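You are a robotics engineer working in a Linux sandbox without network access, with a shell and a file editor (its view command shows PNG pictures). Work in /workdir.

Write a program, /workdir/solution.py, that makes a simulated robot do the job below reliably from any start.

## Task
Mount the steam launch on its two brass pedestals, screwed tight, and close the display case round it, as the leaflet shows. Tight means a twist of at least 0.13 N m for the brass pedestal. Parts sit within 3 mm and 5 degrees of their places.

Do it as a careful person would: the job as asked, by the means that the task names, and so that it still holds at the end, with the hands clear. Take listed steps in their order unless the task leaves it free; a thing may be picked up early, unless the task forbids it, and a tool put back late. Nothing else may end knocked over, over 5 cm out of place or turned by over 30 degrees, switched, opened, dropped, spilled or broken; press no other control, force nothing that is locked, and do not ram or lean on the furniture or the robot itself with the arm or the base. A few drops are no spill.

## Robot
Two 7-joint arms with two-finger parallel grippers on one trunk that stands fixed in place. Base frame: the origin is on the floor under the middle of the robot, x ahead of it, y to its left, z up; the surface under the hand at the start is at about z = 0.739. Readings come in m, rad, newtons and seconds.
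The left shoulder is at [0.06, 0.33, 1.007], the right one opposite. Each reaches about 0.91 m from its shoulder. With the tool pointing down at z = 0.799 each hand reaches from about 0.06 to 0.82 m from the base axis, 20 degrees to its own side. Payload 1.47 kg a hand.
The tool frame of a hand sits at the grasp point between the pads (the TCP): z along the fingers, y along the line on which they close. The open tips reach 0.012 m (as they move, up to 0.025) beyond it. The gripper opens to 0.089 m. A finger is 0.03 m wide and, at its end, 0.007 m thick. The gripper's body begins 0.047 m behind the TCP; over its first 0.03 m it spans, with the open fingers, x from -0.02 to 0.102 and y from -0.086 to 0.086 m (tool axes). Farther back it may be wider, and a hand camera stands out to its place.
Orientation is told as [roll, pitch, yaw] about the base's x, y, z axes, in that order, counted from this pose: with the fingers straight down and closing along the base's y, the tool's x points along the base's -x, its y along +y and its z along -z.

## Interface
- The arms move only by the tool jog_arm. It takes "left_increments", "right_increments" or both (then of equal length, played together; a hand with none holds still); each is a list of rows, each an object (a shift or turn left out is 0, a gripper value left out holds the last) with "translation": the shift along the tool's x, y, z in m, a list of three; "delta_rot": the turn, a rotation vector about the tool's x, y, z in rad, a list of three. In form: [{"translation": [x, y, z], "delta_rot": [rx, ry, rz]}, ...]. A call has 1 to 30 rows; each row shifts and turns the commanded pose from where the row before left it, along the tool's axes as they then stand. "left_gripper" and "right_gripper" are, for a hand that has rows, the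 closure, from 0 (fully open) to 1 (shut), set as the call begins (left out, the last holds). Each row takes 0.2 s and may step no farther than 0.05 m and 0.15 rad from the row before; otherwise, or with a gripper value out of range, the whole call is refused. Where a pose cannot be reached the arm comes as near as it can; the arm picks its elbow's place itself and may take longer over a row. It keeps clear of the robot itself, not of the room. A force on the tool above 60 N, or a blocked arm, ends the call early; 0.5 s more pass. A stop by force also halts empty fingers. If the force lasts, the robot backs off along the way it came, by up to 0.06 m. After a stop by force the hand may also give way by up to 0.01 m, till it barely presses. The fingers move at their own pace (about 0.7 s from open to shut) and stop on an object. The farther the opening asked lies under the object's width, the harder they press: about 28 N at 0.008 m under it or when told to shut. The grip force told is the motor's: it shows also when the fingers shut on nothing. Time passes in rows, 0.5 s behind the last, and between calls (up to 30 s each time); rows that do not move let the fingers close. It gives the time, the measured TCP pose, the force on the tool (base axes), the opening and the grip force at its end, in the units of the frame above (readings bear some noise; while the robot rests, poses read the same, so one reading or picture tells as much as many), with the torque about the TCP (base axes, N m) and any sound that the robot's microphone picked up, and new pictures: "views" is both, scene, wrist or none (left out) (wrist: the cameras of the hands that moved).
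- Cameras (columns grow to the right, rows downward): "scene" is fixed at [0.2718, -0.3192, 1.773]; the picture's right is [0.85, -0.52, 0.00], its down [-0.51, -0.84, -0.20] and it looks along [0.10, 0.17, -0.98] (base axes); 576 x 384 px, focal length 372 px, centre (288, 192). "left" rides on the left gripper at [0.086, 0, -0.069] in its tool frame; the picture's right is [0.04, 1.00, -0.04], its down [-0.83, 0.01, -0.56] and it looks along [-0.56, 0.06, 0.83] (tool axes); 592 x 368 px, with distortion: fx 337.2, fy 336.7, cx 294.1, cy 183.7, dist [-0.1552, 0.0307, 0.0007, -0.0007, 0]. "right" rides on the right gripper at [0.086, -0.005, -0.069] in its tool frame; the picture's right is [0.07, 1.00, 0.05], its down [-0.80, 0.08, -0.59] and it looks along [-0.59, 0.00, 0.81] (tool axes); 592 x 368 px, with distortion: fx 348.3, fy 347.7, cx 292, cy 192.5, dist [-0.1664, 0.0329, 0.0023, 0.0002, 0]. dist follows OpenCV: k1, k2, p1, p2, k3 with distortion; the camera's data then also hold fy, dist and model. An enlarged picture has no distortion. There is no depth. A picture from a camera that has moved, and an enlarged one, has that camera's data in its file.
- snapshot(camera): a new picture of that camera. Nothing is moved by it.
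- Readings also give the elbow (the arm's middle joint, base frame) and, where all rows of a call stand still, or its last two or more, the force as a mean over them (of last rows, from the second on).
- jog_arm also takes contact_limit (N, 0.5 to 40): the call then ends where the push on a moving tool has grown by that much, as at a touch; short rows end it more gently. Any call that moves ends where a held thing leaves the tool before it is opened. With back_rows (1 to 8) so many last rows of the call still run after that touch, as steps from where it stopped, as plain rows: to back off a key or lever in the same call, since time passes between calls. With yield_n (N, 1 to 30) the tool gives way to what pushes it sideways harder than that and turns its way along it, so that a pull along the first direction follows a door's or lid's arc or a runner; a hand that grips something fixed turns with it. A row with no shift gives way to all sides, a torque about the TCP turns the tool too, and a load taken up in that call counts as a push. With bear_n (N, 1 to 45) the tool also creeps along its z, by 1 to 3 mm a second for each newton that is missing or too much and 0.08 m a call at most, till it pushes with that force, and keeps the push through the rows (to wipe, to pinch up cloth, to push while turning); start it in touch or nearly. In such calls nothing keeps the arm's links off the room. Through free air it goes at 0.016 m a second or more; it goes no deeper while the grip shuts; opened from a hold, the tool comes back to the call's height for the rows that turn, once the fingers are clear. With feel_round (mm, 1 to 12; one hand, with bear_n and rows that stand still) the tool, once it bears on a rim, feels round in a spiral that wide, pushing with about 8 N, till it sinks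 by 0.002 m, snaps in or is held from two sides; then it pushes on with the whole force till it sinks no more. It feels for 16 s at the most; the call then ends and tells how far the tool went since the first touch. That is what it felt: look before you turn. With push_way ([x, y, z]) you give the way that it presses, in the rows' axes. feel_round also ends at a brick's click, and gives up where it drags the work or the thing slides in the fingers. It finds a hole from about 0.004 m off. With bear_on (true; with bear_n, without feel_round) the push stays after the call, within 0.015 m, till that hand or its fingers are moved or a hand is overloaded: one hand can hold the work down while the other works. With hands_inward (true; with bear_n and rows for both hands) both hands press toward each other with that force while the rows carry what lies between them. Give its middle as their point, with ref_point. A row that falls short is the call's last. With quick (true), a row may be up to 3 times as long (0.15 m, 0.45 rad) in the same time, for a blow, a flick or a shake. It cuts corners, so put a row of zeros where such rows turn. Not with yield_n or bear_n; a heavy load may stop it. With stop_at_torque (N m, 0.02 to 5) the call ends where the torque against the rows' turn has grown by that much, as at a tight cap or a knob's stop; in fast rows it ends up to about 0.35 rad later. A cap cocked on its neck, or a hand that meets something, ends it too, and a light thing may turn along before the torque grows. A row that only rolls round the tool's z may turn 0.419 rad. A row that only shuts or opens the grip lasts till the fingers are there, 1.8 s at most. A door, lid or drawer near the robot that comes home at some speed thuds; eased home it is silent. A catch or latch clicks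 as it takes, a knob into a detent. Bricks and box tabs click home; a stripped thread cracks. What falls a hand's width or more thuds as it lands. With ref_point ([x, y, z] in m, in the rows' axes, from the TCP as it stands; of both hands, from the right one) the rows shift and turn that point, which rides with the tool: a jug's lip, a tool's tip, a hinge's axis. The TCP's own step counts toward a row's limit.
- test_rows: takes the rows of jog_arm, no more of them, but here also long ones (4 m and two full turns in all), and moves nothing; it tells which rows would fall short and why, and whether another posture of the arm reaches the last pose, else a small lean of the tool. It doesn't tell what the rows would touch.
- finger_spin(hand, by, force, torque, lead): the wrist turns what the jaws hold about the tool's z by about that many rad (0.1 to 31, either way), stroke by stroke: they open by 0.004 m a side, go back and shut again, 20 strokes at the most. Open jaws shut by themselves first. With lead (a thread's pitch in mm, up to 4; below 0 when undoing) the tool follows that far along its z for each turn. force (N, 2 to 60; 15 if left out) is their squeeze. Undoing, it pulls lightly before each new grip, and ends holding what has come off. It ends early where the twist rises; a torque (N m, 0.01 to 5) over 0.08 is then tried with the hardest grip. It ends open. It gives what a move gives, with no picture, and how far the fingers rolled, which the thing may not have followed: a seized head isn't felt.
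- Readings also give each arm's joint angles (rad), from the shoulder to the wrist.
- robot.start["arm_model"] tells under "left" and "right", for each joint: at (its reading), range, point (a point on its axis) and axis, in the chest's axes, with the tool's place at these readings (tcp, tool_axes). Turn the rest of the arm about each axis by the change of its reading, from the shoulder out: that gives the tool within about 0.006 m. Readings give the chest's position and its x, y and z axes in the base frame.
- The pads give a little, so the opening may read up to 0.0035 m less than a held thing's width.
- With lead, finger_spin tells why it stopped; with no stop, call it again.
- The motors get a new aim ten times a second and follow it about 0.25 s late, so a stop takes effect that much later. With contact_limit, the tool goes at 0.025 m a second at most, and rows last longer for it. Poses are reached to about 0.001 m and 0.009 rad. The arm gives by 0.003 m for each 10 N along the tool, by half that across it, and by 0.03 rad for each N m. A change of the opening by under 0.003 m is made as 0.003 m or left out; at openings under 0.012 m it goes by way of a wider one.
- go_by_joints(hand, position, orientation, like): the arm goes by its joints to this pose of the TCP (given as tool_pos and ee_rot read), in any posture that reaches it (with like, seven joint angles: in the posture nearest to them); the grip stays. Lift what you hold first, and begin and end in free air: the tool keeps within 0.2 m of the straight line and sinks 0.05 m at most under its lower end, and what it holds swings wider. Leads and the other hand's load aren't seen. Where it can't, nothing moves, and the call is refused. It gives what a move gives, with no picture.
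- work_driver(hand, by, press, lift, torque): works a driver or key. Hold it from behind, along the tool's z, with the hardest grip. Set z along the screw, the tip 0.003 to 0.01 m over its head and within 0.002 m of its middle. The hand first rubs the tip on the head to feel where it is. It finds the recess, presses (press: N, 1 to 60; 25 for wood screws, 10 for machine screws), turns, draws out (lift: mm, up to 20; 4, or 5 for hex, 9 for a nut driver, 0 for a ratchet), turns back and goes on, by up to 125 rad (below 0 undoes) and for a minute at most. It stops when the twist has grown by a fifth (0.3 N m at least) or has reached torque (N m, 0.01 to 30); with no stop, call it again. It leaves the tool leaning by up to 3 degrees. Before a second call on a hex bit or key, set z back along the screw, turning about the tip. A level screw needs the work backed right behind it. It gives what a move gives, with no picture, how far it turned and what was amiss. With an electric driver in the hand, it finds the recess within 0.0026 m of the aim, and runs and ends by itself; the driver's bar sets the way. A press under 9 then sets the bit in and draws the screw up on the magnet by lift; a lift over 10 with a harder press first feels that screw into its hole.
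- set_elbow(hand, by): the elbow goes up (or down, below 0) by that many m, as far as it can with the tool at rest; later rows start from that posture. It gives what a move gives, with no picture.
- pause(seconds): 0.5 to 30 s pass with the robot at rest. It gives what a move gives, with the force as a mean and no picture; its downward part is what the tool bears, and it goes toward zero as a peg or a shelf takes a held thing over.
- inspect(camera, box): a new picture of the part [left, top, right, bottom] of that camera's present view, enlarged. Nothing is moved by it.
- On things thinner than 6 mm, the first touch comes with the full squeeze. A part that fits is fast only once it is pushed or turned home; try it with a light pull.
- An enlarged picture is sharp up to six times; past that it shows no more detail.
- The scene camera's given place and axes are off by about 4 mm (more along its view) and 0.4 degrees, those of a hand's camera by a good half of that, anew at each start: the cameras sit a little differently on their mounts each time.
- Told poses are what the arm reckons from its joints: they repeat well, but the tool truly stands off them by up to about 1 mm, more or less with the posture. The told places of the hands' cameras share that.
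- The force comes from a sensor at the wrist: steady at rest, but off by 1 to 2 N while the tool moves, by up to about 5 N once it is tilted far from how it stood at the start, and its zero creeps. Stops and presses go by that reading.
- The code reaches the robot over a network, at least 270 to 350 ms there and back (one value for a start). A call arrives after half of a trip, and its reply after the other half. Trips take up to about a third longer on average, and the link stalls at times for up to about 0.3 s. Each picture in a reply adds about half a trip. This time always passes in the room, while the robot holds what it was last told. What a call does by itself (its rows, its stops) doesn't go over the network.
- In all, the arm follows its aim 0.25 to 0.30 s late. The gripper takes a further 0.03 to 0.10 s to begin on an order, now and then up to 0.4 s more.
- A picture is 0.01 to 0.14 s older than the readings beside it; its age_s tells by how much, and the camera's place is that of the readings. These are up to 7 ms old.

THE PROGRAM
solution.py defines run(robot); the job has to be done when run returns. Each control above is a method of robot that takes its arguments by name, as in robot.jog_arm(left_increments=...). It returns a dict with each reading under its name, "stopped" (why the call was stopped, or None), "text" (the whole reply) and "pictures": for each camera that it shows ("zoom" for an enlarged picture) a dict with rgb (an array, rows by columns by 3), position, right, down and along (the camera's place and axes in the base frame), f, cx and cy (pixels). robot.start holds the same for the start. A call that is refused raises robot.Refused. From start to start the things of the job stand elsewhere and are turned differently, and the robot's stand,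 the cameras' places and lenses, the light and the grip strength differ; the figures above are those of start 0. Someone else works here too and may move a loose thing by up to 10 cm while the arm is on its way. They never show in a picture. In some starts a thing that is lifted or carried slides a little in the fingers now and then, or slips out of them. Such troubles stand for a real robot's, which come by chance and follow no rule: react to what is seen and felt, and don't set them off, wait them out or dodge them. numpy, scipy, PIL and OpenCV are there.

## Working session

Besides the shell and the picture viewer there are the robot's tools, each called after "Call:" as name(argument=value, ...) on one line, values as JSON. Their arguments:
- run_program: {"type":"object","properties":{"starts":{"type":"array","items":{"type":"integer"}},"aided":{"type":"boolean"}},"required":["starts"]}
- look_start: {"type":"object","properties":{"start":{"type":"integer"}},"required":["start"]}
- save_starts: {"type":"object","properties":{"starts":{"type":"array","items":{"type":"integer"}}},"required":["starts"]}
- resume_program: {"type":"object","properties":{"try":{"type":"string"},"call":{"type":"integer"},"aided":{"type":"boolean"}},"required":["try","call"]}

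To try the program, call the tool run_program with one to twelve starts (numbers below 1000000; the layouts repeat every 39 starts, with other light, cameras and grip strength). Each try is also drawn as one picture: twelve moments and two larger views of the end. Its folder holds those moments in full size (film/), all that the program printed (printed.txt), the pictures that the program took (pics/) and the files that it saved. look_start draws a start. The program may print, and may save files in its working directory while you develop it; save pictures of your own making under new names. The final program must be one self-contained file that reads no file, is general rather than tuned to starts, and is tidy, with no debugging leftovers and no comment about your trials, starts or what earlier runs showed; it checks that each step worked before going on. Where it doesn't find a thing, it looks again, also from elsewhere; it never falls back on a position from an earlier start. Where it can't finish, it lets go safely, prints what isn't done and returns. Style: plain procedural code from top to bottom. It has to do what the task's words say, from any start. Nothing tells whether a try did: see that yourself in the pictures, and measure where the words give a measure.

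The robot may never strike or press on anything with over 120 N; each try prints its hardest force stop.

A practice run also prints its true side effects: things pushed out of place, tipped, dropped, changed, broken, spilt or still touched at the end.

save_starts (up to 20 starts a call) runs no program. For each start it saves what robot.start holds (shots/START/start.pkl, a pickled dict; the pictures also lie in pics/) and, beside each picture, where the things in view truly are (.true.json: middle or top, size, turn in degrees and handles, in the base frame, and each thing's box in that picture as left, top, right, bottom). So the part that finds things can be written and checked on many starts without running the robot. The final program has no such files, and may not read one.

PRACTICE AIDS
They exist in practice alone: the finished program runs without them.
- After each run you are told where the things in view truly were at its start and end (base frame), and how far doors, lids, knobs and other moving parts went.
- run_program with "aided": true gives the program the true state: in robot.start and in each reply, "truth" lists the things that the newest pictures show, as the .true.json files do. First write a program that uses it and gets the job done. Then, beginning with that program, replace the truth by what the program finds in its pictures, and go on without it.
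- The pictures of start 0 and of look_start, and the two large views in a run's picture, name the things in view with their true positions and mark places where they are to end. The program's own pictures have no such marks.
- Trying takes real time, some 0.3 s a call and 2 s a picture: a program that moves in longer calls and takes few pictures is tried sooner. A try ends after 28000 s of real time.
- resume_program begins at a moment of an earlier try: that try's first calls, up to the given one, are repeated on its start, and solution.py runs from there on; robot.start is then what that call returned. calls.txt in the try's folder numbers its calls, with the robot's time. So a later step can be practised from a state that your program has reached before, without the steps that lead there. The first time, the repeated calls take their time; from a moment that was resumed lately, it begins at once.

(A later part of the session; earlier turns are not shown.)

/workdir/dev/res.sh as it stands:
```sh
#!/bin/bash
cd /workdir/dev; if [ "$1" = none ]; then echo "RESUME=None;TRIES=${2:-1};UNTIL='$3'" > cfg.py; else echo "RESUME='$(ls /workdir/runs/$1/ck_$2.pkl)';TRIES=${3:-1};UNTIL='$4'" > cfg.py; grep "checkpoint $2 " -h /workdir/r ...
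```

```bash
cd /workdir/dev; cat src/65_grips.py src/70_find.py
```

```text
# ---------------------------------------------------------------- choosing grips

def tips_at(point, along, across, width):
    """The tool pose with the finger tips at the point, pointing along and closing across."""
    return pose(np.transpose([np.cross(across, along), across, along]), point - tip_length(width) * along)


def both_ways(point, along, across, width, play, cost):
    """A grip in a part's frame, with the camera on either side."""
    tools = [tips_at(point, along, side * across, width) for side in (-1, 1)]
    return [{"tool": tool, "shut": tool, "width": width, "open": width + play, "cost": cost} for tool in tools]


def foot_width():
    return sized(2 * FOOT_RADIUS * np.cos(np.pi / 12))


def foot_grips():
    """On the flats of an upright pedestal's foot, from above."""
    return [grip for flat in np.arange(6) * np.pi / 6
            for grip in both_ways(3 * MM * Z, -Z, level(flat), foot_width(), 0.011, 0)]


def upper_flat(frame):
    return level(np.round(heading(frame[2, :3]) / FLAT) * FLAT)


def side_grips(frame):
    """On the flats of a lying pedestal's foot; it swings square to fingers that come a little askew."""
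    up, grips = upper_flat(frame), []
    for lean, skew in product((0.35, 0.17, 0, -0.17), (0, -0.2, 0.2)):
        back = np.cos(lean) * up + np.sin(lean) * Z
        tips = (2.8 * MM - foot_width() / 2 + 0.015 * abs(np.sin(lean))) * up + (0.015 * np.cos(lean) - 0.5 * MM) * Z
        grips += [dict(grip, tool=turn_about(0.005 * Z, skew * up) @ grip["tool"])
                  for grip in both_ways(tips, -back, np.cross(Z, up), foot_width(), 0.011, 3 * abs(skew))]
    return grips


def any_grips(frame):
    """Any way to get hold of a pedestal: on two flats or end to end, with any part of the finger tips."""
    up, grips = frame[2, :3], []
    pinches = [(level(i * FLAT), foot_width(), FOOT_HEIGHT / 2) for i in range(6)]
    for across, width, height in pinches + [(Z, sized(PEDESTAL_HEIGHT), PEDESTAL_HEIGHT / 2)]:
        if abs(across @ up) < 0.6:
            aside = unit(np.cross(across, up))
            for lean, off, depth in product(np.linspace(-1, 1, 11), (0, -0.01, 0.01), (0.002, 0.005, 0.009)):
                along = np.sin(lean) * aside + np.cos(lean) * np.cross(across, aside)
                grips += both_ways(sized(height) * Z + depth * along + off * np.cross(across, along), along, across,
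                                   width, 0.009, abs(lean) / 2 + abs(across @ up) + 30 * abs(off) + 0.002 / depth)
    return grips


def launch_grips():
    """Across the hull from above, or over the ends of the cabin's roof from any side."""
    grips = []
    for x, pitch in product((-3, -18, 12), (0, -0.25, 0.25, -0.5, 0.5)):
        along = np.sin(pitch) * X - np.cos(pitch) * Z
        grips += both_ways(sized((x, 0, DECK)) + 0.014 * along, along, Y, sized(BEAM), 0.014,
                           abs(x + 3) / 60 + abs(pitch))
    for roll in np.radians(np.arange(-60, 61, 10)):
        back, edge = np.sin(roll) * Y + np.cos(roll) * Z, np.cos(roll) * Y - np.sin(roll) * Z
        slope = np.tan(abs(roll) + 1e-6)
        corner = (sized((-39.8, 0, 48.1)) + 2 * MM * Z
                  + np.sign(roll) * np.clip(3.7 * (1 / slope - slope), -3, 15) * MM * Y)
        grips += both_ways(corner - np.sign(roll) * 0.015 * edge, -back, X, sized(49), 0.008, 1 + abs(roll))
    return grips


def pane_grips(name):
    """On the top edge; off the middle and leaning in the pane's plane if the reach asks for it."""
    half, grips = sized(PANE_LENGTH[kind_of(name)] / 2), []
    for share, lean in product((0, -0.3, 0.3, -0.6, 0.6), np.linspace(-0.8, 0.8, 9)):
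        along = np.sin(lean) * X - np.cos(lean) * Z
        grips += both_ways(sized(PANE_HEIGHT) * Z + share * half * X + (0.028 - 0.01 * abs(lean)) * along, along, Y,
                           sized(PANE_THICKNESS), 0.013, 12 * abs(share * half) + abs(lean))
    return grips


def knob_grips():
    grips = []
    for yaw in np.arange(12) * np.pi / 12:
        for lean in (0, -0.25, 0.25, -0.5, 0.5):
            along = np.sin(lean) * level(yaw) - np.cos(lean) * Z
            grips += both_ways(sized(26.2) * Z + (0.009 - 0.005 * abs(lean)) * along, along, level(yaw + np.pi / 2),
                               sized(2 * KNOB_RADIUS), 0.014, 1.5 * abs(lean) + 0.3 * abs(np.cos(yaw)))
    return grips


def merit_of(hand, tools, width, ignore=(), rise=0.05):
    """How good it is to come down from the rise to each tool pose: 0 at best, under -50 if it can't be done."""
    tools = np.reshape(tools, (-1, 4, 4))
    easy = np.minimum(ease(hand, tools), ease(hand, raised(tools, rise)))
    merit = np.full(len(tools), -100.0)
    if np.any(reached := easy > 0):
        tools, easy = tools[reached], easy[reached]
        gap = np.min([room(hand, raised(tools, height), width, ignore) for height in (0, 0.015, 0.04, 0.07)], 0)
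        wide = room(hand, raised(tools, 0.008), width, ignore)
        merit[reached] = np.where(gap > 0.5 * MM, 100 * np.minimum(wide - 0.01, 0) - 2 * (1 - easy) ** 3, -100)
    return merit


def plan_carry(name, grips, goals, hands=HANDS, rise=0.05, costs=0):
    """The best hand and grip, and their merit, for taking the part to one of the goals; None if there is no way."""
    plans = []
    tools, shut, widths, prices = (np.array([grip[key] for grip in grips]) for key in ("tool", "shut", "open", "cost"))
    for hand, width in product(hands, np.unique(widths)):
        chosen = np.flatnonzero(widths == width)
        merit = merit_of(hand, known["at"][name] @ tools[chosen], width, [name]) - prices[chosen]
        chosen, merit = chosen[merit > -50], merit[merit > -50]
        if len(chosen) and len(goals):
            placing = merit_of(hand, np.array(goals)[:, None] @ shut[chosen], width, [name], rise)
            merit += np.max(placing.reshape(len(goals), -1) - np.reshape(costs, (-1, 1)), 0)
        if np.any(merit > -50):
            plans.append((hand, grips[chosen[merit.argmax()]], merit.max()))
    print("   plan", name, [(p[0], round(float(p[2]), 2), round(float(p[1]["cost"]), 2)) for p in plans])  # DEV
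    return max(plans, key=lambda plan: plan[2], default=None)


# ---------------------------------------------------------------- finding the parts

def hunt_on_board(name, views, near=None, reach=1.0, yaws=(-3.5, 3.5), rolls=None):
    """The frame in which a part most likely rests on or beside the board, within reach of a point."""
    board = known["at"]["board"]
    x, y, _ = (0, 0, 0) if near is None else carry(inverse(board), near)
    roll = {"base": 0, "lid": 0, "launch": 2.2, "pedestal": 1.85}.get(kind_of(name), 0.12)
    heights = (-0.014, 0.026) if roll > 1 else (-0.002, 0.006)
    low, high = zip(np.clip((x - reach, x + reach), -0.25, 0.3), np.clip((y - reach, y + reach), -0.55, 0.45),
                    heights, yaws, rolls or (-roll, roll))
    frame, score = hunt(name, views, board, low, high, 5000 if reach < 0.05 else 36000 if roll else 10000)
    if reach > 0.05: print("   hunt", name, round(score, 2), mm(carry(inverse(board), frame[:3, 3])).round(), frame[2, 2].round(2))  # DEV
    if name == "base":
        frame[2, 3] = board[2, 3]
        frame = frame @ turn(np.pi * Z * (frame[:3, 0] @ known["at"].get(name, frame)[:3, 0] < 0))
    return frame


def look_round(hand, name, points, distance, slants, margin):
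    """Enlarged pictures of the points from different sides."""
    ways, views = [], []
    for slant in slants:
        hand, way = go_to_see(hand, name, points, distance, slant, unlike=ways)
        ways.append(way)
        views.append(close_up(hand, points, margin))
    return views


def nearer_hand(point):
    return "left" if point[1] > 0 else "right"


def find_board():
    """Look down from in front of both shoulders and find the board. Gives the pictures."""
    height = TABLE_HEIGHT + BOARD_THICKNESS * MM
    views = []
    bounds = (0.35, -0.25, TABLE_HEIGHT, -0.4, 0), (0.65, 0.3, TABLE_HEIGHT, 0.4, 0)
    known["at"]["board"] = shift((0.45, 0.1, height))
    for hand, side in zip(HANDS, (1, -1)):
        raise_elbow(hand, 0.03)
        travel(hand, viewing_pose(hand, np.array([0.54, side * 0.26, height]), np.pi, 0.15, 0.46), FULL_OPENING)
        views.append(snapshot(hand))
    board = hunt("board", views, np.eye(4), *bounds, 4000)[0]
    known["at"]["board"], support = fit("board", board, views, 0.012, LEVEL, 0.03)
    print("board", rel(board, known["at"]["board"]), support, known["size"])  # DEV
    if support < 0.5:
        raise Trouble("the board is not to be found")
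    return views


def overview(swerve=0.0):
    """A picture of each half of the board, from above."""
    board, views = known["at"]["board"], []
    for hand, side in zip(HANDS, (1, -1)):
        way = heading(-board[:3, 0]) + side * swerve
        point = spot(board, (-70 + 60 * abs(swerve), side * (130 + 60 * abs(swerve)), 0))
        views.append(snapshot(go_to_see(hand, "board", point, 0.42, 0.2, ways=[way])[0]))
    return views


def place_roughly(names, views):
    for name in names:
        known["at"][name] = frame = hunt_on_board(name, views)
        if name in ("base", "lid", "launch"):
            frame, support = fit(name, frame, views, 0.005, LOOSE if name == "launch" else SLIDING)
            print("   rough", name, round(support, 2), rel(known["at"][name], frame))  # DEV
            if support > 0.6:
                known["at"][name] = frame


def touch_floor(hand):
    """How much higher than thought the finger tips find the base's floor; None if they can't get there."""
    floor = spot(known["at"]["base"], (0, 0, FLOOR))
    tools = [tips_at(floor + 0.008 * Z, -Z, level(yaw), 0) for yaw in np.arange(0, 6.2, 0.3)]
    merit = merit_of(hand, tools, 0.03, rise=0.11) - 0.05 * effort(hand, tools)
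    if merit.max() < -50:
        return None
    travel(hand, raised(tools[merit.argmax()], 0.13), 0)
    if not glance(hand, "base", (1e-6,) * 6):
        raise Trouble("the base has moved")
    glide(hand, raised(tools[merit.argmax()], 0.012))
    lower(hand, 0.035, 2.5)
    error = carry(tool_pose(hand), tip_length(0) * Z)[2] - floor[2]
    lift(hand, 0.13, 0.03)
    return error


def calibrate(hand):
    """Measure the base closely and by touch, and with it the parts' size and the hand's camera."""
    before = base = known["at"]["base"]
    views = look_round(hand, "base", carry(base, outline_points("base")), 0.36, (0.4,), 0.005)
    for end in (1, -1):
        tops = spot(base, [(end * POST_X, side * POST_Y, POST_TOP) for side in (-1, 1)])
        views += look_round(hand, "base", tops, 0.17, (0.7, 0.3), 0.015)
    base, support = fit("base", base, views, 0.005, LEVEL, 0.02, [hand])
    print("calib", hand, round(support, 2), round(known["size"], 4), mm(known["fix"][hand]), rel(before, base))  # DEV
    if support < 0.7:
        raise Trouble("the base has moved")
    known["at"]["base"] = base
    error = touch_floor(hand)
    base = raised(base, before[2, 3] - base[2, 3] if error is None else error)
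    known["at"]["base"], support = fit("base", base, views, 0.002, SLIDING, 0.02, [hand])
    known["at"]["board"][2, 3] = base[2, 3]
    print("touch", error and mm(error), round(support, 2), round(known["size"], 4), mm(known["fix"][hand]))  # DEV


def find_plate(hand):
    """Turn the base's frame so that the name plate lies on its -y side."""
    base = known["at"]["base"]
    if base[0, 1] < 0:
        base = base @ turn(np.pi * Z)
    plate, wood = (spot(base, [(i * x, -61, z) for x in xs for i in (-1, 1) for z in (13, 15, 17)])
                   for xs in (range(2, 36, 3), range(60, 110, 4)))
    hand, _ = go_to_see(hand, "name plate", plate - 0.003 * base[:3, 1], 0.22, 0.8, ways=[heading(base[:3, 1])])
    view = close_up(hand, wood)
    redness = tints(view)[..., 0]
    contrast = np.median(sample(redness, project(view, wood))) - np.median(sample(redness, project(view, plate)))
    print("plate", contrast)  # DEV
    known["at"]["base"] = base if contrast > 0.12 else base @ turn(np.pi * Z)


def find_panes(names):
    board, views = known["at"]["board"], []
    for way, slant in ((0.6, 0.4), (1.57, 0.5), (2.6, 0.4)):
        hand, _ = go_to_see("left", "rack", spot(board, (20, 250, 70)), 0.3, slant, ways=[way + heading(board[:3, 0])])
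        views.append(snapshot(hand))
    for name in names:
        del known["at"][name]
    for name in names:
        frame = hunt_on_board(name, views, spot(board, (40, 250, 0)), 0.16, (-0.5, 0.5))
        known["at"][name], support = fit(name, frame, views, 0.0015, LOOSE)
        print("  ", name, round(support, 2))  # DEV


def survey():
    """Find all parts, and correct the hands' cameras."""
    views = find_board() + overview()
    known["at"]["board"] = board = fit("board", known["at"]["board"], views, 0.008, LEVEL, 0.03)[0]
    place_roughly(("base", "lid", "launch"), views)
    known["at"]["base"] = fit("base", known["at"]["base"], views, 0.006, LEVEL, 0.02)[0]
    known["at"].update({name: board @ shift(sized(slot)) for name, slot in RACK.items()})
    hand = nearer_hand(middle_of("base"))
    calibrate(other(hand))
    calibrate(hand)
    known["at"]["board"] = fit("board", known["at"]["board"], views, 0.004, SLIDING)[0]
    place_roughly(("lid", "launch", *PEDESTALS), views)
    find_plate(hand)
    find_panes(list(RACK))


def guesses(name, views):
    """Frames from which to start fitting a part: as it was, or going by its colours near there."""
    yield (before := known["at"][name])
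    if "pane" in name:
        yield from (before @ turn_about(sized(PANE_HEIGHT) * Z, lean * X) for lean in np.linspace(-0.075, 0.075, 6))
    elif name in PEDESTALS:
        for yaw, rolls in [(0, (0, 0.05)), *product(np.arange(4) * np.pi / 2, [(1.3, 1.85)])]:
            frame = hunt_on_board(name, views, middle_of(name), 0.025, (yaw, yaw + np.pi / 2), rolls)
            yield from (frame @ turn(spin * Z) for spin in np.arange(3) * FLAT / 3)
    else:
        yield from (hunt_on_board(name, views, middle_of(name), 0.025, (yaw, yaw + 3.5)) for yaw in (0, 2, 4))


def measure(hand, name):
    """Look at a loose part from two sides. True if it is near where it was thought to be."""
    distance = {"pedestal": 0.17, "launch": 0.24}.get(kind_of(name), 0.3)
    views = look_round(hand, name, carry(known["at"][name], outline_points(name)), distance, (0.3, 0.6), 0.02)
    doubt = 0.004 if name in ("base", "launch", "lid") else 0.0015
    fits = [fit(name, frame, views, doubt, SLIDING if name == "base" else LOOSE) for frame in guesses(name, views)]
    frame, support = max(fits, key=lambda found: found[1])
    print("measure", name, hand, round(support, 2), err(name, frame), frame[2, 2].round(3))  # DEV
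    if support > 0.62:
        known["at"][name] = frame
    return support > 0.62


def find(hand, name):
    """Measure a loose part; if it is no longer where it was, search the table from ever other sides."""
    for _ in range(3):
        if name in known["lost"]:
            if "pane" in name:
                find_panes([pane for pane in RACK if pane not in known["mounted"]])
            else:
                place_roughly([name], overview(CHANCE.uniform(-0.3, 0.3)) + overview(CHANCE.uniform(0.8, 1.5)))
            hand = nearer_hand(middle_of(name))
        known["lost"].add(name)
        if measure(hand, name):
            return known["lost"].remove(name)
    raise Trouble(f"the {name} is not to be found")


def glance(hand, name, freedom, doubt=0.002, least=0.55):
    """From where the hand is, check and correct a part's frame. False if the part isn't there."""
    view = close_up(hand, carry(known["at"][name], outline_points(name)))
    frame, support = fit(name, known["at"][name], [view], doubt, freedom)
    print("   glance", name, round(support, 2), rel(known["at"][name], frame), err(name, frame))  # DEV
    if support > least:
        known["at"][name] = frame
    return support > least
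```

```bash
cd /workdir/dev; cat src/80_handle.py src/82_pedestal.py
```

```text
# ---------------------------------------------------------------- taking and placing

def holder(name):
    return next((hand for hand, held in known["held"].items() if held[0] == name), None)


def tool_for(hand, frame):
    """The tool pose that brings the held part to the frame."""
    return frame @ inverse(known["held"][hand][1])


def top_of(name):
    return carry(known["at"][name], corners_of(name))[:, 2].max()


def take(hand, name, grip):
    """Come down on the part and grip it."""
    park(other(hand))
    tool = known["at"][name] @ grip["tool"]
    rise = top_of(name) - carry(tool, tip_length(grip["open"]) * Z)[2] + 0.015 * abs(tool[2, 0]) + 0.012
    travel(hand, raised(tool, rise), grip["open"])
    sideways = 0.002 * np.abs(known["at"][name][:3, :3].T @ tool[:3, 1])
    if not glance(hand, name, (*sideways + (0.02 if "pane" in name else 0.2) * MM, 1e-4, 1e-4, 1e-4), least=0.4):
        raise Trouble(f"the {name} has moved")
    glide(hand, raised(known["at"][name] @ grip["tool"], rise - 0.006))
    if not lower(hand, rise - 0.006, 4) and tool_pose(hand)[2, 3] > tool[2, 3] + 0.002:
        raise Trouble(f"something is in the way to the {name}")
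    set_fingers(hand, 0)
    print("   grip", name, hand, mm(opening(hand)), mm(grip["width"]), rel(known["at"][name] @ grip["tool"], tool_pose(hand)))  # DEV
    if abs(opening(hand) - grip["width"]) > 0.0015 + 0.1 * grip["width"]:
        set_fingers(hand, grip["open"])
        raise Trouble(f"the fingers missed the {name}")
    held = inverse(tool_pose(hand)) @ known["at"][name]
    pinch = held @ grip["shut"] @ shift(0.015 * Z)
    square = shift(-pinch[1, 3] * Y) @ turn_about(pinch[:3, 3], np.cross(pinch[:3, 1], Y))
    known["held"][hand], known["width"][hand] = (name, square @ held), opening(hand)
    known["taken"][name] = known["at"][name]
    known["mounted"].pop(name, None)


def fetch(name, make_plan):
    """Find the part and grip it as make_plan(hands) says. Gives the hand."""
    plan = make_plan(HANDS)
    if name not in known["mounted"]:
        find(plan[0] if plan else nearer_hand(middle_of(name)), name)
        plan = make_plan(HANDS)
    if not plan:
        raise Trouble(f"there is no way to carry the {name}")
    take(plan[0], name, plan[1])
    return plan[0]


def bring(hand, tool):
    park(other(hand))
    travel(hand, tool)


def look_in_hand(hand, freedom=LOOSE, view=None):
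    """Measure how the held part sits in the fingers: it may have slid down or swung between them."""
    name = known["held"][hand][0]
    before, tool = known["at"][name], tool_pose(hand)
    view = view or close_up(hand, carry(raised(before, -0.003), outline_points(name)), 0.012)
    stride = 0.002 if name in PEDESTALS else 0.004
    swings = np.array([0, -1, 1, -2, 2, -3, 3]) * 2 * stride / np.ptp(corners_of(name), axis=0).max()
    frame, support = before, 0
    for swing, drop in product(swings, stride * np.arange(7)):
        guess = turn_about(carry(tool, 0.015 * Z), swing * tool[:3, 1]) @ raised(before, -drop)
        fitted = fit(name, guess, [view], 0.45 * stride, freedom)
        if fitted[1] > support + 0.02:
            frame, support = fitted
        if support > (0.7 if swing else 0.92):
            break
    print("   in hand", name, round(support, 2), rel(before, frame), err(name, frame))  # DEV
    if support < 0.55:
        raise Trouble(f"the {name} does not sit in the fingers as it should")
    known["at"][name], known["held"][hand] = frame, (name, inverse(tool) @ frame)


def check_base(hand):
    if not glance(hand, "base", SLIDING):
        find(other(hand), "base")
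        raise Trouble("the base has moved")


def in_base(x, y, z, yaw=0.0):
    return known["at"]["base"] @ shift(sized((x, y, z))) @ turn(yaw * Z)


def let_go(hand, play, rise):
    relieve(hand)
    del known["held"][hand]
    set_fingers(hand, opening(hand) + play)
    glide(hand, raised(known["aim"][hand], rise), 0.02)


def put_back(hand):
    """Set the held part down where it was taken."""
    name = known["held"][hand][0]
    tool = tool_for(hand, known["taken"][name])
    bring(hand, raised(tool, 0.04))
    lower(hand, 0.048, 4)
    let_go(hand, 0.012, 0.05)


def handiest(hand, goals, rise, costs=0):
    """Which of the frames the hand can best bring its part to."""
    tools = tool_for(hand, np.array(goals))
    return np.argmax(merit_of(hand, tools, opening(hand) + 0.012, rise=rise) - costs - 0.03 * effort(hand, tools))


def confirm(hand, name, goal):
    """Look whether a part that was let go sits at its goal in the case. Of a pane, only the upper rim shows well."""
    seat = inverse(known["at"]["base"]) @ goal
    known["at"][name] = goal
    views = look_round(hand, name, carry(goal, outline_points(name)), 0.28, (0.35, 0.65), 0.03)
    base, base_support = fit("base", known["at"]["base"], views, 0.003, LEVEL)
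    part, freedom = (kind_of(name) + " rim", (0.002, 0.002, 0.01, 1e-5, 0.02, 0.1)) if "pane" in name else (name, LOOSE)
    frame, support = fit(part, base @ seat, views, 0.0015, freedom)
    distance, angle = apart(base @ seat, frame)
    print("confirm", name, round(base_support, 2), round(support, 2), rel(base @ seat, frame))  # DEV
    if min(support, base_support) < 0.5 or distance > 0.0028 or angle > 0.06:
        raise Trouble(f"the {name} does not sit in its place")
    base[2, 3] = known["at"]["base"][2, 3]
    known["at"].update({"base": base, name: base @ seat})
    known["mounted"][name] = seat


def height_over(name, goal):
    return known["at"][name][2, 3] - goal[2, 3]


# ---------------------------------------------------------------- the pedestals

def upright(name):
    return known["at"][name][2, 2] > 0.85


def free_spots(name, count=8):
    """Places on the board, some way apart, with the most room round them."""
    board = known["at"]["board"]
    spots = spot(board, [(x, y, 0) for x in range(-120, 121, 20) for y in range(-340, 341, 20)])
    gaps = distance_to(spots + 0.004 * Z, things_but(name, "board") + [(SHAPES["board"][1:], board)])
    merit = np.minimum(gaps, 0.07) - 0.05 * cdist(spots, [middle_of("base"), middle_of(name)]).sum(1) - (gaps < 0.03)
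    chosen = []
    while len(chosen) < count and merit.max() > -0.5:
        chosen.append(spots[merit.argmax()])
        merit[np.linalg.norm(spots - chosen[-1], axis=1) < 0.05] = -1
    return chosen


def tilted_stands(name, up):
    """Frames, and their costs, of a pedestal that leans on its foot's rim so little that it will drop upright."""
    options = list(product(free_spots(name), np.arange(12) * np.pi / 6, (0.25, 0.4, 0.55)))
    goals = [shift(point + MM * Z) @ turn(yaw * Z) @ turn(tilt * np.cross(up, Z)) @ shift(foot_width() / 2 * up)
             for point, yaw, tilt in options]
    costs = [2 * tilt + 3 * np.linalg.norm(point - middle_of(name)) for point, _, tilt in options]
    return np.array(goals), np.array(costs)


def set_down(hand, goals, costs):
    name = known["held"][hand][0]  # DEV
    goal = goals[handiest(hand, goals, 0.04, costs)]
    bring(hand, raised(tool_for(hand, goal), 0.02))
    true_hold(hand)  # DEV
    lower(hand, 0.028, 2.5)
    print("   down", goal[2, 2].round(2), rel(goal, known["at"][name]), force(hand))  # DEV
    let_go(hand, 0.012, 0.05)


def stand_up(name):
    """Set a lying pedestal on its foot; one that is hemmed in is only brought into the open."""
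    frame = known["at"][name]
    goals, costs = tilted_stands(name, upper_flat(frame))
    plan = abs(frame[2, 2]) < 0.5 and plan_carry(name, side_grips(frame), goals, HANDS, 0.04, costs)
    if not plan:
        under = np.r_[middle_of(name)[:2], carry(frame, corners_of(name))[:, 2].min()]
        goals = np.array([shift(point) @ turn(yaw * Z) @ shift(-under) @ frame
                          for point in free_spots(name)[:4] for yaw in np.arange(12) * np.pi / 6])
        plan, costs = plan_carry(name, any_grips(frame), []), CHANCE.uniform(0, 0.1, len(goals))
    if not plan:
        raise Trouble(f"there is no room to take the {name}")
    take(plan[0], name, plan[1])
    lift(plan[0], 0.03)
    set_down(plan[0], goals, costs)


def screwing_pose(seat, yaw):
    """The tool pose for a pedestal that stands at the seat, with the camera heading that way."""
    return tips_at(seat + 3.5 * MM * Z, -Z, level(yaw - np.pi / 2), foot_width())


def free_sector(hand, seat):
    """The first heading and the size of the widest clockwise swing that the hand can make round the seat."""
    step = np.pi / 36
    yaws = heading(shoulder_of(hand) - seat) - step * np.arange(1, 72)
    tools = np.array([screwing_pose(seat + 0.001 * Z, yaw) for yaw in yaws])
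    posts = distance_to(np.array([carry(tool, hand_balls(hand, 0.036)[:, :3]) for tool in tools]),
                        [(SHAPES["base"][2:6], known["at"]["base"])]) - hand_balls(hand, 0.036)[:, 3]
    free = (ease(hand, tools) > 0.2) & (posts.min(1) > 0.008) & (room(hand, tools, 0.036, ["base", *PEDESTALS]) > 0.01)
    runs = ndimage.label(free)[0]
    widest = np.flatnonzero(runs == np.argmax(np.bincount(runs, minlength=2)[1:]) + 1)
    return (yaws[widest[0]], step * (len(widest) - 1)) if len(widest) else (0, 0)


def seat_of(name):
    return spot(known["at"]["base"], (PEDESTALS[name] * STUD_X, 0, FLOOR))


def stroke_for(hand, name):
    """The heading at which the strokes begin, and their length: a whole number of the foot's flats."""
    first, size = free_sector(hand, seat_of(name))
    stroke = min(size // FLAT - 1, 6) * FLAT
    return first - (size - stroke - FLAT) / 2 - 0.2 * FLAT, stroke


def plan_screwing(name):
    """The best hand and grip for taking an upright pedestal and screwing it down; None if there is no way."""
    plans, grips = [], foot_grips()
    tools = known["at"][name] @ np.array([grip["tool"] for grip in grips])
    for hand in HANDS:
        first, stroke = stroke_for(hand, name)
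        merit = (merit_of(hand, tools, grips[0]["open"], [name]) - 0.05 * effort(hand, tools) + stroke
                 + ease(hand, raised(screwing_pose(seat_of(name), first - stroke / 2), 0.1))
                 + 10 * on_stud(name) * tools[:, :3, 0] @ level(first))
        if stroke > 0.9 * FLAT and merit.max() > -50:
            plans.append((merit.max(), hand, grips[merit.argmax()]))
    return max(plans, key=lambda plan: plan[0])[1:] if plans else None


def put_on_stud(hand, name, yaw):
    """Lower the held pedestal till the stud is in its bore."""
    bring(hand, raised(screwing_pose(seat_of(name), yaw), 0.125))
    check_base(hand)
    glide(hand, raised(screwing_pose(seat_of(name), yaw), 0.04))
    check_base(hand)
    look_in_hand(hand)
    frame = known["at"][name]
    goal = pose((turn(np.cross(frame[:3, 2], Z)) @ frame)[:3, :3], seat_of(name))
    for offset in [0 * X] + [1.3 * MM * level(angle) for angle in np.arange(6) * np.pi / 3]:
        glide(hand, shift(offset + 0.015 * Z) @ tool_for(hand, goal), 0.01)
        lower(hand, 0.015, 8, 0.003)
        print("   on stud", rel(goal, known["at"][name]), force(hand))  # DEV
        if height_over(name, goal) < 0.005:
            return
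    raise Trouble(f"the {name} does not go on its stud")


def spin(hand, by, step, sink=0.0, wait=0, **options):
    """Turn clockwise about the upright through the pedestal, after some rows of rest."""
    start, count = known["aim"][hand], int(abs(by) / step) + 1
    shares = np.r_[np.zeros(wait), np.arange(1, count + 1) / count]
    middle = carry(start, 0.02 * Z)
    return follow(hand, [raised(turn_about(middle, -share * by * Z) @ start, -share * sink) for share in shares],
                  **options)


def tighten(hand, stroke, idle):
    """Turn on in small steps, holding the base down. True once the twist is well over what is asked."""
    set_fingers(hand, 0)
    press(hand, 5, idle[0], 0.004)
    most = gone = 0
    while gone < stroke and (gone < 0.3 or most > 0.06):
        step = 0.08 if most < 0.11 else 0.035
        spin(hand, step, 0.03)
        now, gone = abs(twist(hand) - idle[1]), gone + step
        print("   tight", round(now, 3), force(hand), opening(hand))  # DEV
        if now > 0.21 or (most > 0.16 and now < most - 0.03):
            return True
        most = max(most, now)
    return False


def screw_down(hand, name, stroke, idle, free):
    """Turn the pedestal stroke by stroke, gripping flat after flat, till it is tight. free tells if it is loose."""
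    del known["held"][hand]
    known["aim"][hand] = tool = tool_pose(hand)
    ready = turn_about(carry(tool, 0.02 * Z), np.cross(tool[:3, 2], -Z)) @ tool
    centred = screwing_pose(known["at"][name][:3, 3] - 0.5 * MM * Z, heading(tool[:3, 0]))
    if np.any(np.greater(apart(centred @ shift(0.02 * Z), tool @ shift(0.02 * Z)), (0.0018, 0.03))):
        set_fingers(hand, foot_width() + 0.01)
        move(hand, ready := centred)
    for _ in range(int(32 / stroke) + 6):
        if free:
            free = spin(hand, stroke, 0.15, 0.0008 + PITCH * stroke / 2 / np.pi, 3, width=0, stop_at_torque=0.07)
        elif tighten(hand, stroke, idle):
            return
        else:
            free = abs(twist(hand) - idle[1]) < 0.06
        print("   stroke", free, rel(ready, tool_pose(hand)), force(hand), twist(hand), opening(hand))  # DEV
        if abs(opening(hand) - foot_width()) > 0.002:
            raise Trouble(f"the {name} has come off its stud")
        gone = (heading(ready[:3, 0]) - heading(tool_pose(hand)[:3, 0]) + 0.5) % (2 * np.pi) - 0.5
        back = np.round(gone / FLAT - 0.3) * FLAT
        spin(hand, -back, 0.4, -0.0008, 3, width=foot_width() + 0.01)
        ready, known["aim"][hand] = raised(ready, -PITCH * back / 2 / np.pi), tool_pose(hand)
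        move(hand, ready @ turn((gone - back) * Z))
    raise Trouble(f"the {name} does not get tight")


def on_stud(name):
    return upright(name) and np.linalg.norm(known["at"][name][:3, 3] - seat_of(name)) < 0.005


def take_pedestal(name):
    """Get the pedestal by its foot from above, standing it up first if need be. Gives the hand."""
    for _ in range(4):
        find(nearer_hand(middle_of(name)), name)
        if plan := upright(name) and plan_screwing(name):
            take(plan[0], name, plan[1])
            return plan[0]
        stand_up(name)
    raise Trouble(f"the {name} does not stay on its foot")


def mount_pedestal(name):
    if holder(name) and not upright(name):
        put_back(holder(name))
    hand = holder(name) or take_pedestal(name)
    first, stroke = stroke_for(hand, name)
    print("   sector", hand, first, stroke)  # DEV
    idle, fresh = (force(hand)[2], twist(hand)), not on_stud(name)
    if fresh:
        lift(hand, 0.03)
        idle = force(hand)[2], twist(hand)
        put_on_stud(hand, name, first)
    screw_down(hand, name, stroke, idle, fresh)
    known["at"][name] = pose(tool_pose(hand)[:3, :3] @ TOOL_DOWN, seat_of(name))
    known["aim"][hand] = tool_pose(hand)
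    set_fingers(hand, foot_width() + 0.012)
    lift(hand, 0.04)
    seen = glance(hand, "base", SLIDING) and glance(hand, name, (0.0005, 0.0005, 0.01, 1e-4, 1e-4, 0.2))
    lift(hand, 0.08, 0.03)
    if not seen or not on_stud(name):
        raise Trouble(f"the {name} does not sit on its stud")
    known["mounted"][name] = shift(sized((PEDESTALS[name] * STUD_X, 0, FLOOR)))
```

```bash
cd /workdir/dev; cat src/84_case.py src/90_job.py src/99_run.py; cat devtail.py exp9.py mk.sh
```

```text
# ---------------------------------------------------------------- the launch, the panes and the lid

def feel_in(hand, goal, depth, offsets, look=look_in_hand):
    """Lower the held part from just over the depth above its goal till it enters, trying each offset (mm, mm, rad)."""
    name = known["held"][hand][0]
    for x, y, yaw in offsets:
        look(hand)
        mouth = raised(goal @ nudge((x * MM, y * MM, 0, 0, 0, yaw)), depth)
        glide(hand, raised(tool_for(hand, mouth), 0.005), 0.01)
        print("   over", rel(mouth, known["at"][name]))  # DEV
        lower(hand, 0.015, 4)
        print("   feel", (x, y, yaw), rel(raised(goal, depth), known["at"][name]), force(hand), known["reading"][hand + "_wrist_torque"])  # DEV
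        if height_over(name, mouth) < -min(0.007, 0.7 * depth):
            return
        glide(hand, raised(known["aim"][hand], 0.009))
    raise Trouble(f"the {name} does not go in")


def launch_goal():
    return in_base(0, 0, FLOOR + PEDESTAL_HEIGHT - KEEL)


def mount_launch(name):
    hand = holder(name)
    if not hand:
        hand = fetch(name, lambda hands: plan_carry(name, launch_grips(), [launch_goal()], hands, 0.1))
        lift(hand, 0.04)
    bring(hand, raised(tool_for(hand, launch_goal()), 0.11))
    check_base(hand)
    look_in_hand(hand)
    glide(hand, raised(tool_for(hand, launch_goal()), 0.035))
    feel_in(hand, launch_goal(), sized(KEEL), [(0, 0, 0), (2, 0, 0), (-2, 0, 0), (0, 2, 0), (0, -2, 0)])
    lower(hand, 0.015, 10)
    print("   push", rel(launch_goal(), known["at"][name]), force(hand))  # DEV
    let_go(hand, 0.012, 0.1)
    confirm(hand, name, launch_goal())


def slot_frames(name, side):
    """The two ways round in which a pane can stand on that side of the case."""
    if "short" in name:
        return [in_base(side * POST_X, 0, FLOOR, yaw) for yaw in (np.pi / 2, -np.pi / 2)]
    return [in_base(0, side * POST_Y, FLOOR, yaw) for yaw in (0, np.pi)]


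def plan_pane(name, side, hands=HANDS):
    return plan_carry(name, pane_grips(name), slot_frames(name, side), hands, sized(POST_TOP - FLOOR) + 0.012)


def come_to_watch(hand):
    """A hand's own camera sees its pane only edge on, so the other hand comes to look at its face, if it can."""
    name = known["held"][hand][0]
    frame = known["at"][name]
    points = np.concatenate([carry(raised(frame, height), outline_points(name)) for height in (0, -0.04)])
    stand = best_view(other(hand), name, points, 0.28, 0.9, ways=[heading(side * frame[:3, 1]) for side in (-1, 1)])
    print("   watch", stand and (round(stand[1], 2), stand[0][:3, 3].round(2)))  # DEV
    if stand:
        travel(other(hand), stand[0], FULL_OPENING)


def watch_pane(hand):
    """Measure, against the posts in the other hand's picture, how the pane sits in the fingers."""
    if not is_parked(other(hand)):
        name = known["held"][hand][0]
        view = close_up(other(hand), carry(raised(known["at"][name], -0.02), outline_points(name)), 0.04)
        base, support = fit("base", known["at"]["base"], [view], 0.002, (0.002,) * 3 + (0.004,) * 3)
        print("   watch base", round(support, 2), rel(known["at"]["base"], base))  # DEV
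        if support > 0.55:
            view["told"] = known["at"]["base"] @ inverse(base) @ view["told"]
        look_in_hand(hand, (0.01, 1e-5, 0.01, 1e-5, 0.2, 1e-5), view)


def slide_pane_in(name, side):
    depth = sized(POST_TOP - FLOOR)
    hand = holder(name)
    if not hand:
        hand = fetch(name, lambda hands: plan_pane(name, side, hands))
        lift(hand, depth + 0.01 if height_over(name, known["at"]["base"]) > 0.016 else 0.03, 0.008)
    way = handiest(hand, slot_frames(name, side), depth + 0.012)
    above = raised(tool_for(hand, slot_frames(name, side)[way]), depth + 0.015)
    inward = shift(-0.03 * side * known["at"]["base"][:3, int("long" in name)])
    bring(hand, inward @ above)
    check_base(hand)
    come_to_watch(hand)
    watch_pane(hand)
    goal = slot_frames(name, side)[way]
    above = raised(tool_for(hand, goal), depth + 0.015)
    if above[2, 3] > known["aim"][hand][2, 3]:
        glide(hand, inward @ above)
    glide(hand, above)
    skew = 1.6 / PANE_LENGTH[kind_of(name)]
    offsets = [(0, 0, 0), (0, 0.8, 0), (0, -0.8, 0), (0.9, 0, 0), (-0.9, 0, 0), (0, 0, skew), (0, 0, -skew)]
    feel_in(hand, goal, depth, offsets, watch_pane)
    park(other(hand))
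    lower(hand, height_over(name, goal) + 0.008, 8, 0.005)
    print("   down", rel(goal, known["at"][name]), force(hand), known["reading"][hand + "_wrist_torque"])  # DEV
    if height_over(name, goal) > 0.025:
        lift(hand, depth + 0.015 - height_over(name, goal), 0.008)
        raise Trouble(f"the {name} sticks")
    let_go(hand, 0.012, 0.05)
    confirm(hand, name, goal)


def mount_pane(name):
    """Put a pane in the side that suits it and its twin; a side that is hard to reach is served from the other."""
    twin = next(pane for pane in RACK if pane != name and kind_of(pane) == kind_of(name))
    if name not in known["side"]:
        merit = {(pane, side): (plan_pane(pane, side) or (0, 0, -9))[2] for pane in (name, twin) for side in (-1, 1)}
        side = max((-1, 1), key=lambda side: merit[name, side] + merit[twin, -side])
        if min(merit[name, side], merit[twin, -side]) < -2:
            side = min((-1, 1), key=lambda side: merit[name, side])
            known["via"].add(name)
        known["side"].update({name: side, twin: -side})
    if name in known["via"]:
        slide_pane_in(name, -known["side"][name])
        known["via"].remove(name)
    slide_pane_in(name, known["side"][name])


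def lid_goals():
    return [in_base(0, 0, POST_TOP - LID_REBATE, yaw) for yaw in (0, np.pi)]


def mount_lid(name):
    hand = holder(name)
    if not hand:
        hand = fetch(name, lambda hands: plan_carry(name, knob_grips(), lid_goals(), hands, 0.035))
        lift(hand, 0.04)
    look_in_hand(hand)
    way = handiest(hand, lid_goals(), 0.035)
    bring(hand, raised(tool_for(hand, lid_goals()[way]), 0.035))
    check_base(hand)
    goal = lid_goals()[way]
    feel_in(hand, goal, sized(LID_REBATE), [(0, 0, 0), (0, 1.2, 0), (0, -1.2, 0), (1.2, 0, 0), (-1.2, 0, 0)])
    lower(hand, 0.01, 10)
    print("   push", rel(goal, known["at"][name]), force(hand))  # DEV
    let_go(hand, 0.014, 0.05)
    confirm(hand, name, goal)




# ---------------------------------------------------------------- the job

def mount_pedestals():
    """Begin with one that is held, else with the one that has been tried less: it may be in the other's way."""
    for name in sorted(PEDESTALS, key=lambda name: (not holder(name), known["tried"].count(name))):
        if name not in known["mounted"]:
            known["tried"].append(name)
            mount_pedestal(name)
            checkpoint("p" + name[-1])  # DEV


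def back_off():
    """Stop pushing, and take an empty hand off whatever it is at."""
    for hand in HANDS:
        if not is_parked(hand):
            relieve(hand)
            if hand not in known["held"] and opening(hand) < 0.07:
                set_fingers(hand, opening(hand) + 0.008 * (known["reading"][hand + "_grasp_force"] > 5))
                rise_clear(hand, FULL_OPENING)


def insist(step, *arguments):
    """Do a step, and again from wherever it went wrong; a part that gives trouble twice is taken anew."""
    held_through = 0
    for attempt in range(ATTEMPTS):
        try:
            if attempt:
                back_off()
                held_through = (held_through + 1) * len(known["held"])
                if held_through > 1:
                    held_through = 0
                    put_back(*known["held"])
                for name in known["lost"] & set(known["taken"]):
                    find(nearer_hand(middle_of(name)), name)
            step(*arguments)
            return True
        except (Trouble, known["robot"].Refused) as trouble:
            print(f"Trouble: {trouble}")
            checkpoint("t%d" % (len(LOG) + known.get("call0", 0)))  # DEV
    return False


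def clear_hands():
    for hand in [*known["held"], *HANDS]:
        try:
            back_off()
            put_back(hand) if hand in known["held"] else park(hand)
        except (Trouble, known["robot"].Refused) as trouble:
            print(f"Trouble: {trouble}")


def run(robot):
    wake(robot)
    steps = [(survey,), (mount_pedestals,), (mount_launch, "launch"),
             *((mount_pane, f"{kind} {number}") for kind in PANE_LENGTH for number in (1, 2)), (mount_lid, "lid")]
    for step in steps:
        if not insist(*step):
            break
    clear_hands()
    missing = [name for name in (*PEDESTALS, "launch", *RACK, "lid") if name not in known["mounted"]]
    print("Not done, still to be mounted: " + ", ".join(missing) if missing else "Done: the launch is in its case.")
# ---- development helpers
import pickle, time
np.set_printoptions(precision=4, suppress=True, linewidth=160)
LOG = []
import builtins,os
def print(*a,**k):
    s=' '.join(map(str,a))
    if 'robot' not in known or not hasattr(known['robot'],'jog_arm'): return builtins.print(s)
    open('log.txt','a').write('%d %s\n'%(len(LOG)+known.get('call0',0),s))
    if s.startswith(('TROUBLE','Trace','Not done','Trouble','Done')) or '>>' in s: builtins.print(len(LOG)+known.get('call0',0),s[-900:])
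_act = act
def act(control, **a):
    assert len(LOG)<1000,'too many calls'
    try:
        r = _act(control, **a)
    except known['robot'].Refused as e:
        print('REFUSED', control, e); raise
    LOG.append((control, a, {k: v for k, v in r.items() if k != 'pictures'}))
    if r['stopped'] and 'was asked' not in r['stopped'] and 'amount asked' not in r['stopped']: print('   [%d] stop:' % len(LOG), r['stopped'][:150])
    for l in r['text'].split('\n'):
        if l and control!='set_elbow' and not l.startswith(('left_','right_','chest','left joints','right joints','time','stopped','taken','stops so far')) and 'cx and cy' not in l: print('   [%d] >> %s'%(len(LOG),l[:160]))
    return r
def extra():
    return [l for l in known['reading']['text'].split('\n') if not l.startswith(('left_', 'right_', 'chest', 'left joints', 'right joints'))]
def truth(name):
    return [t for t in known['reading']['truth'] if t['name'] == name]

VIEWS=[]
_snapshot,_close_up=snapshot,close_up
def _keep(v):
    v['call']=len(LOG); v['at']={k:f.copy() for k,f in known['at'].items()}; VIEWS.append(v); return v
def snapshot(*a,**k): return _keep(_snapshot(*a,**k))
def close_up(*a,**k): return _keep(_close_up(*a,**k))
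def state(): return {k:v for k,v in known.items() if k!='robot'}
def checkpoint(tag):
    import copy
    print('== checkpoint',tag,'call',len(LOG)+known.get('call0',0),'t',known['reading']['time_s'],'cpu',round(time.process_time()))
    pickle.dump(dict(state(),call0=len(LOG)+known.get('call0',0)),open('ck_%s.pkl'%tag,'wb'))
def resume(robot,path):
    known.clear(); known.update(pickle.load(open(path,'rb')),robot=robot); known['reading'].update(robot.start)
def dump():
    checkpoint('end')
    pickle.dump((VIEWS,state(),LOG),open('data.pkl','wb'))
def mm(v): return np.round(np.array(v)*1000,2)
def rel(a,b):
    e=inverse(a)@b; return '%s mm %s mrad'%(mm(e[:3,3]),np.round(turn_of(e)*1000,1))
def truth_frames(T=None):
    out={};n={}
    names={'display case base':'base','model steam launch':'launch','display case lid':'lid','brass pedestal':'pedestal','long pane':'long pane','short pane':'short pane','display case project board':'board'}
    for t in (T or known['reading']['truth']):
        k=names.get(t['name'])
        if not k: continue
        F=shift(t['centre'])@turn(Z*np.radians(t['yaw']))
        if k=='board': F=F@turn(Z*np.pi/2)@shift(Z*(.0117-t['size'][2]/2))
        else: F=F@turn(X*np.radians(t['tilt'] if 'pane' not in k else 0))@shift(-Z*t['size'][2]/2)
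        if k in('pedestal','long pane','short pane'): n[k]=n.get(k,0)+1; k+=' %d'%n[k]
        out[k]=F
    return out
def err(n,F):
    T=known['reading'].get('truth')
    if not T: return ''
    c=corners_of(n);m=(c.min(0)+c.max(0))/2
    d=[carry(F,m)-carry(G,m) for k,G in truth_frames([t for t in T if 'centre' in t and 'yaw' in t]).items() if kind_of(k)==kind_of(n)]
    return 'err %s'%mm(min(d,key=np.linalg.norm)).round(1) if d else ''

def true_hold(h):
    if 'truth' in known['reading']:
        n=known['held'][h][0];snapshot(h)
        print('   hold',n,err(n,known['at'][n]),[(t.get('tilt'),t['yaw']) for t in known['reading']['truth'] if t['name']==kind_of(n) and np.linalg.norm(t['centre']-middle_of(n))<.03])

def run(robot):
  import traceback
  global ATTEMPTS
  ATTEMPTS=TRIES
  try:
    if RESUME: resume(robot,RESUME)
    else: wake(robot)
    if RESUME and 'ck_t' in RESUME: back_off()
    for tag,*a in [('survey',survey),('peds',mount_pedestals),('launch',mount_launch,'launch'),
      ('s1',mount_pane,'short pane 1'),('s2',mount_pane,'short pane 2'),('l1',mount_pane,'long pane 1'),('l2',mount_pane,'long pane 2'),('lid',mount_lid,'lid')]:
        if tag in known['done']: continue
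        if not insist(*a): return
        known['done'].append(tag);checkpoint(tag)
        if tag==UNTIL: return
    for h in HANDS: park(h)
    print('Done')
  except Exception: print(traceback.format_exc())
  finally: dump()
#!/bin/bash
cd /workdir/dev; cat $(ls src/*.py | grep -v 99_) devtail.py "$@" > ../solution.py; python3 -m py_compile ../solution.py
```

```bash
cd /workdir/dev; ./res.sh none 8; cat lib.py; cat lg; cat show.py; cat ed.py
```

```text
import glob,pickle,json
src=''.join(open(f).read() for f in sorted(glob.glob('/workdir/dev/src/*.py')))+open('/workdir/dev/devtail.py').read()
open('/tmp/all_src.py','w').write(src)
exec(compile(src,'/tmp/all_src.py','exec'))
from mont import mont
def shot_truth(s):
    T={}
    for f in glob.glob('/workdir/shots/%s/pics/*.true.json'%s):
        d=json.load(open(f))
        for t in (d if isinstance(d,list) else d['things']):
            if 'centre' in t: T[(t['name'],tuple(t['centre']))]=t
    return list(T.values())
SHOTS=sorted(int(x.split('/')[-1]) for x in glob.glob('/workdir/shots/*'))
def load(run):
    V,S,L=pickle.load(open(glob.glob(f'/workdir/runs/{run}/data.pkl')[0],'rb'));known.clear();known.update(felt={});known.update(S);return V,L
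def draw(v,at,col=(255,0,255)):
    im=v['rgb'].copy()
    for n,F in at.items():
        P=visible_edges(v,shape_of(n),F,[])[0]
        if len(P):
            for p in project(v,place(F,P)): im[int(round(p[1])),int(round(p[0]))]=col; im[int(round(p[1])),int(round(p[0]))+1]=col
    return im
def heat(m): return np.clip(np.stack([m*90+0,m*90,-m*90],-1),0,255).astype(np.uint8)
def mid(n,F):
    c=corners_of(n);return carry(F,(c.min(0)+c.max(0))/2)
def why(h,tool,w,ign,lim=.004):
    c,r=arm_balls(h,tool[None],w,*postures(h,tool[None])[2:])
    for nm,th in [(m,(shape_of(m),F)) for m,F in known['at'].items() if m not in ign]+[('sur%d'%j,([x],known['at']['board'])) for j,x in enumerate(SURROUNDINGS)]:
        d=(distance_to(c,[th])-r)[0]
        if d.min()<lim: print('  ',nm,mm(d.min()),mm(carry(inverse(tool),c[0,d.argmin()])))
def calls(L,a,b,h):
    c0=known.get('call0',0)-len(L) if False else 0
    for i in range(a-1,b):
        c,x,r=L[i]
        if h+'_tool_pos' in r: print(i+1,c[:4],len(x.get(h+'_increments',[])),x.get('contact_limit',''),mm(r[h+'_tool_pos']),r[h+'_contact_force'],mm(r[h+'_grip_width']),(r['stopped'] or '')[:70])
def ck(run,tag): known.update(pickle.load(open(f'/workdir/runs/{run}/ck_{tag}.pkl','rb')))
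#!/bin/bash
grep -v "elbow\|  stroke\|  tight\|checkpoint t${4:+\\|$4}" /workdir/runs/$1/log.txt | awk "\$1>=${2:-0} && \$1<=${3:-9999}" | sed 's/  */ /g;s/\[ /[/g;s/; the commanded.*//;s/np.float64//g' | cut -c1-150
from PIL import Image
import glob,sys
sys.path.insert(0,'/workdir/dev')
from mont import mont
import numpy as np
d=sorted(glob.glob('/workdir/runs/*'))[-1] if sys.argv[1]=='last' else glob.glob('/workdir/runs/'+sys.argv[1]+'*')[0]
f=[x for x in sorted(glob.glob(d+"/pics/*.png")) if "/000_" not in x]
a=int(sys.argv[2]) if len(sys.argv)>2 else 0
b=int(sys.argv[3]) if len(sys.argv)>3 else 999
cols=int(sys.argv[4]) if len(sys.argv)>4 else 3
sc=float(sys.argv[5]) if len(sys.argv)>5 else 1
f=f[a:b]
mont([np.array(Image.open(x).convert('RGB').rotate(0 if 'scene' in x else 180)) for k,x in enumerate(f)],'/tmp/m.png',cols,sc,labels=[x.split('/')[-1] for x in f])
print(d,len(f))
import re
def sub(p,a,b,n=1):
    p='/workdir/dev/'+p;s=open(p).read()
    assert a in s,(p,a[:60])
    open(p,'w').write(s.replace(a,b) if n==0 else s.replace(a,b,n))
def fn(p,name,new):
    p='/workdir/dev/'+p;s=open(p).read()
    lines=s.split('\n');i=[k for k,l in enumerate(lines) if l.startswith('def %s('%name)][0];j=i+1
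    while j<len(lines) and (lines[j]=='' or lines[j][0]==' '): j+=1
    new=new.strip('\n').split('\n')+['',''] if new else []
    open(p,'w').write('\n'.join(lines[:i]+new+(lines[j:] or [''])))
```

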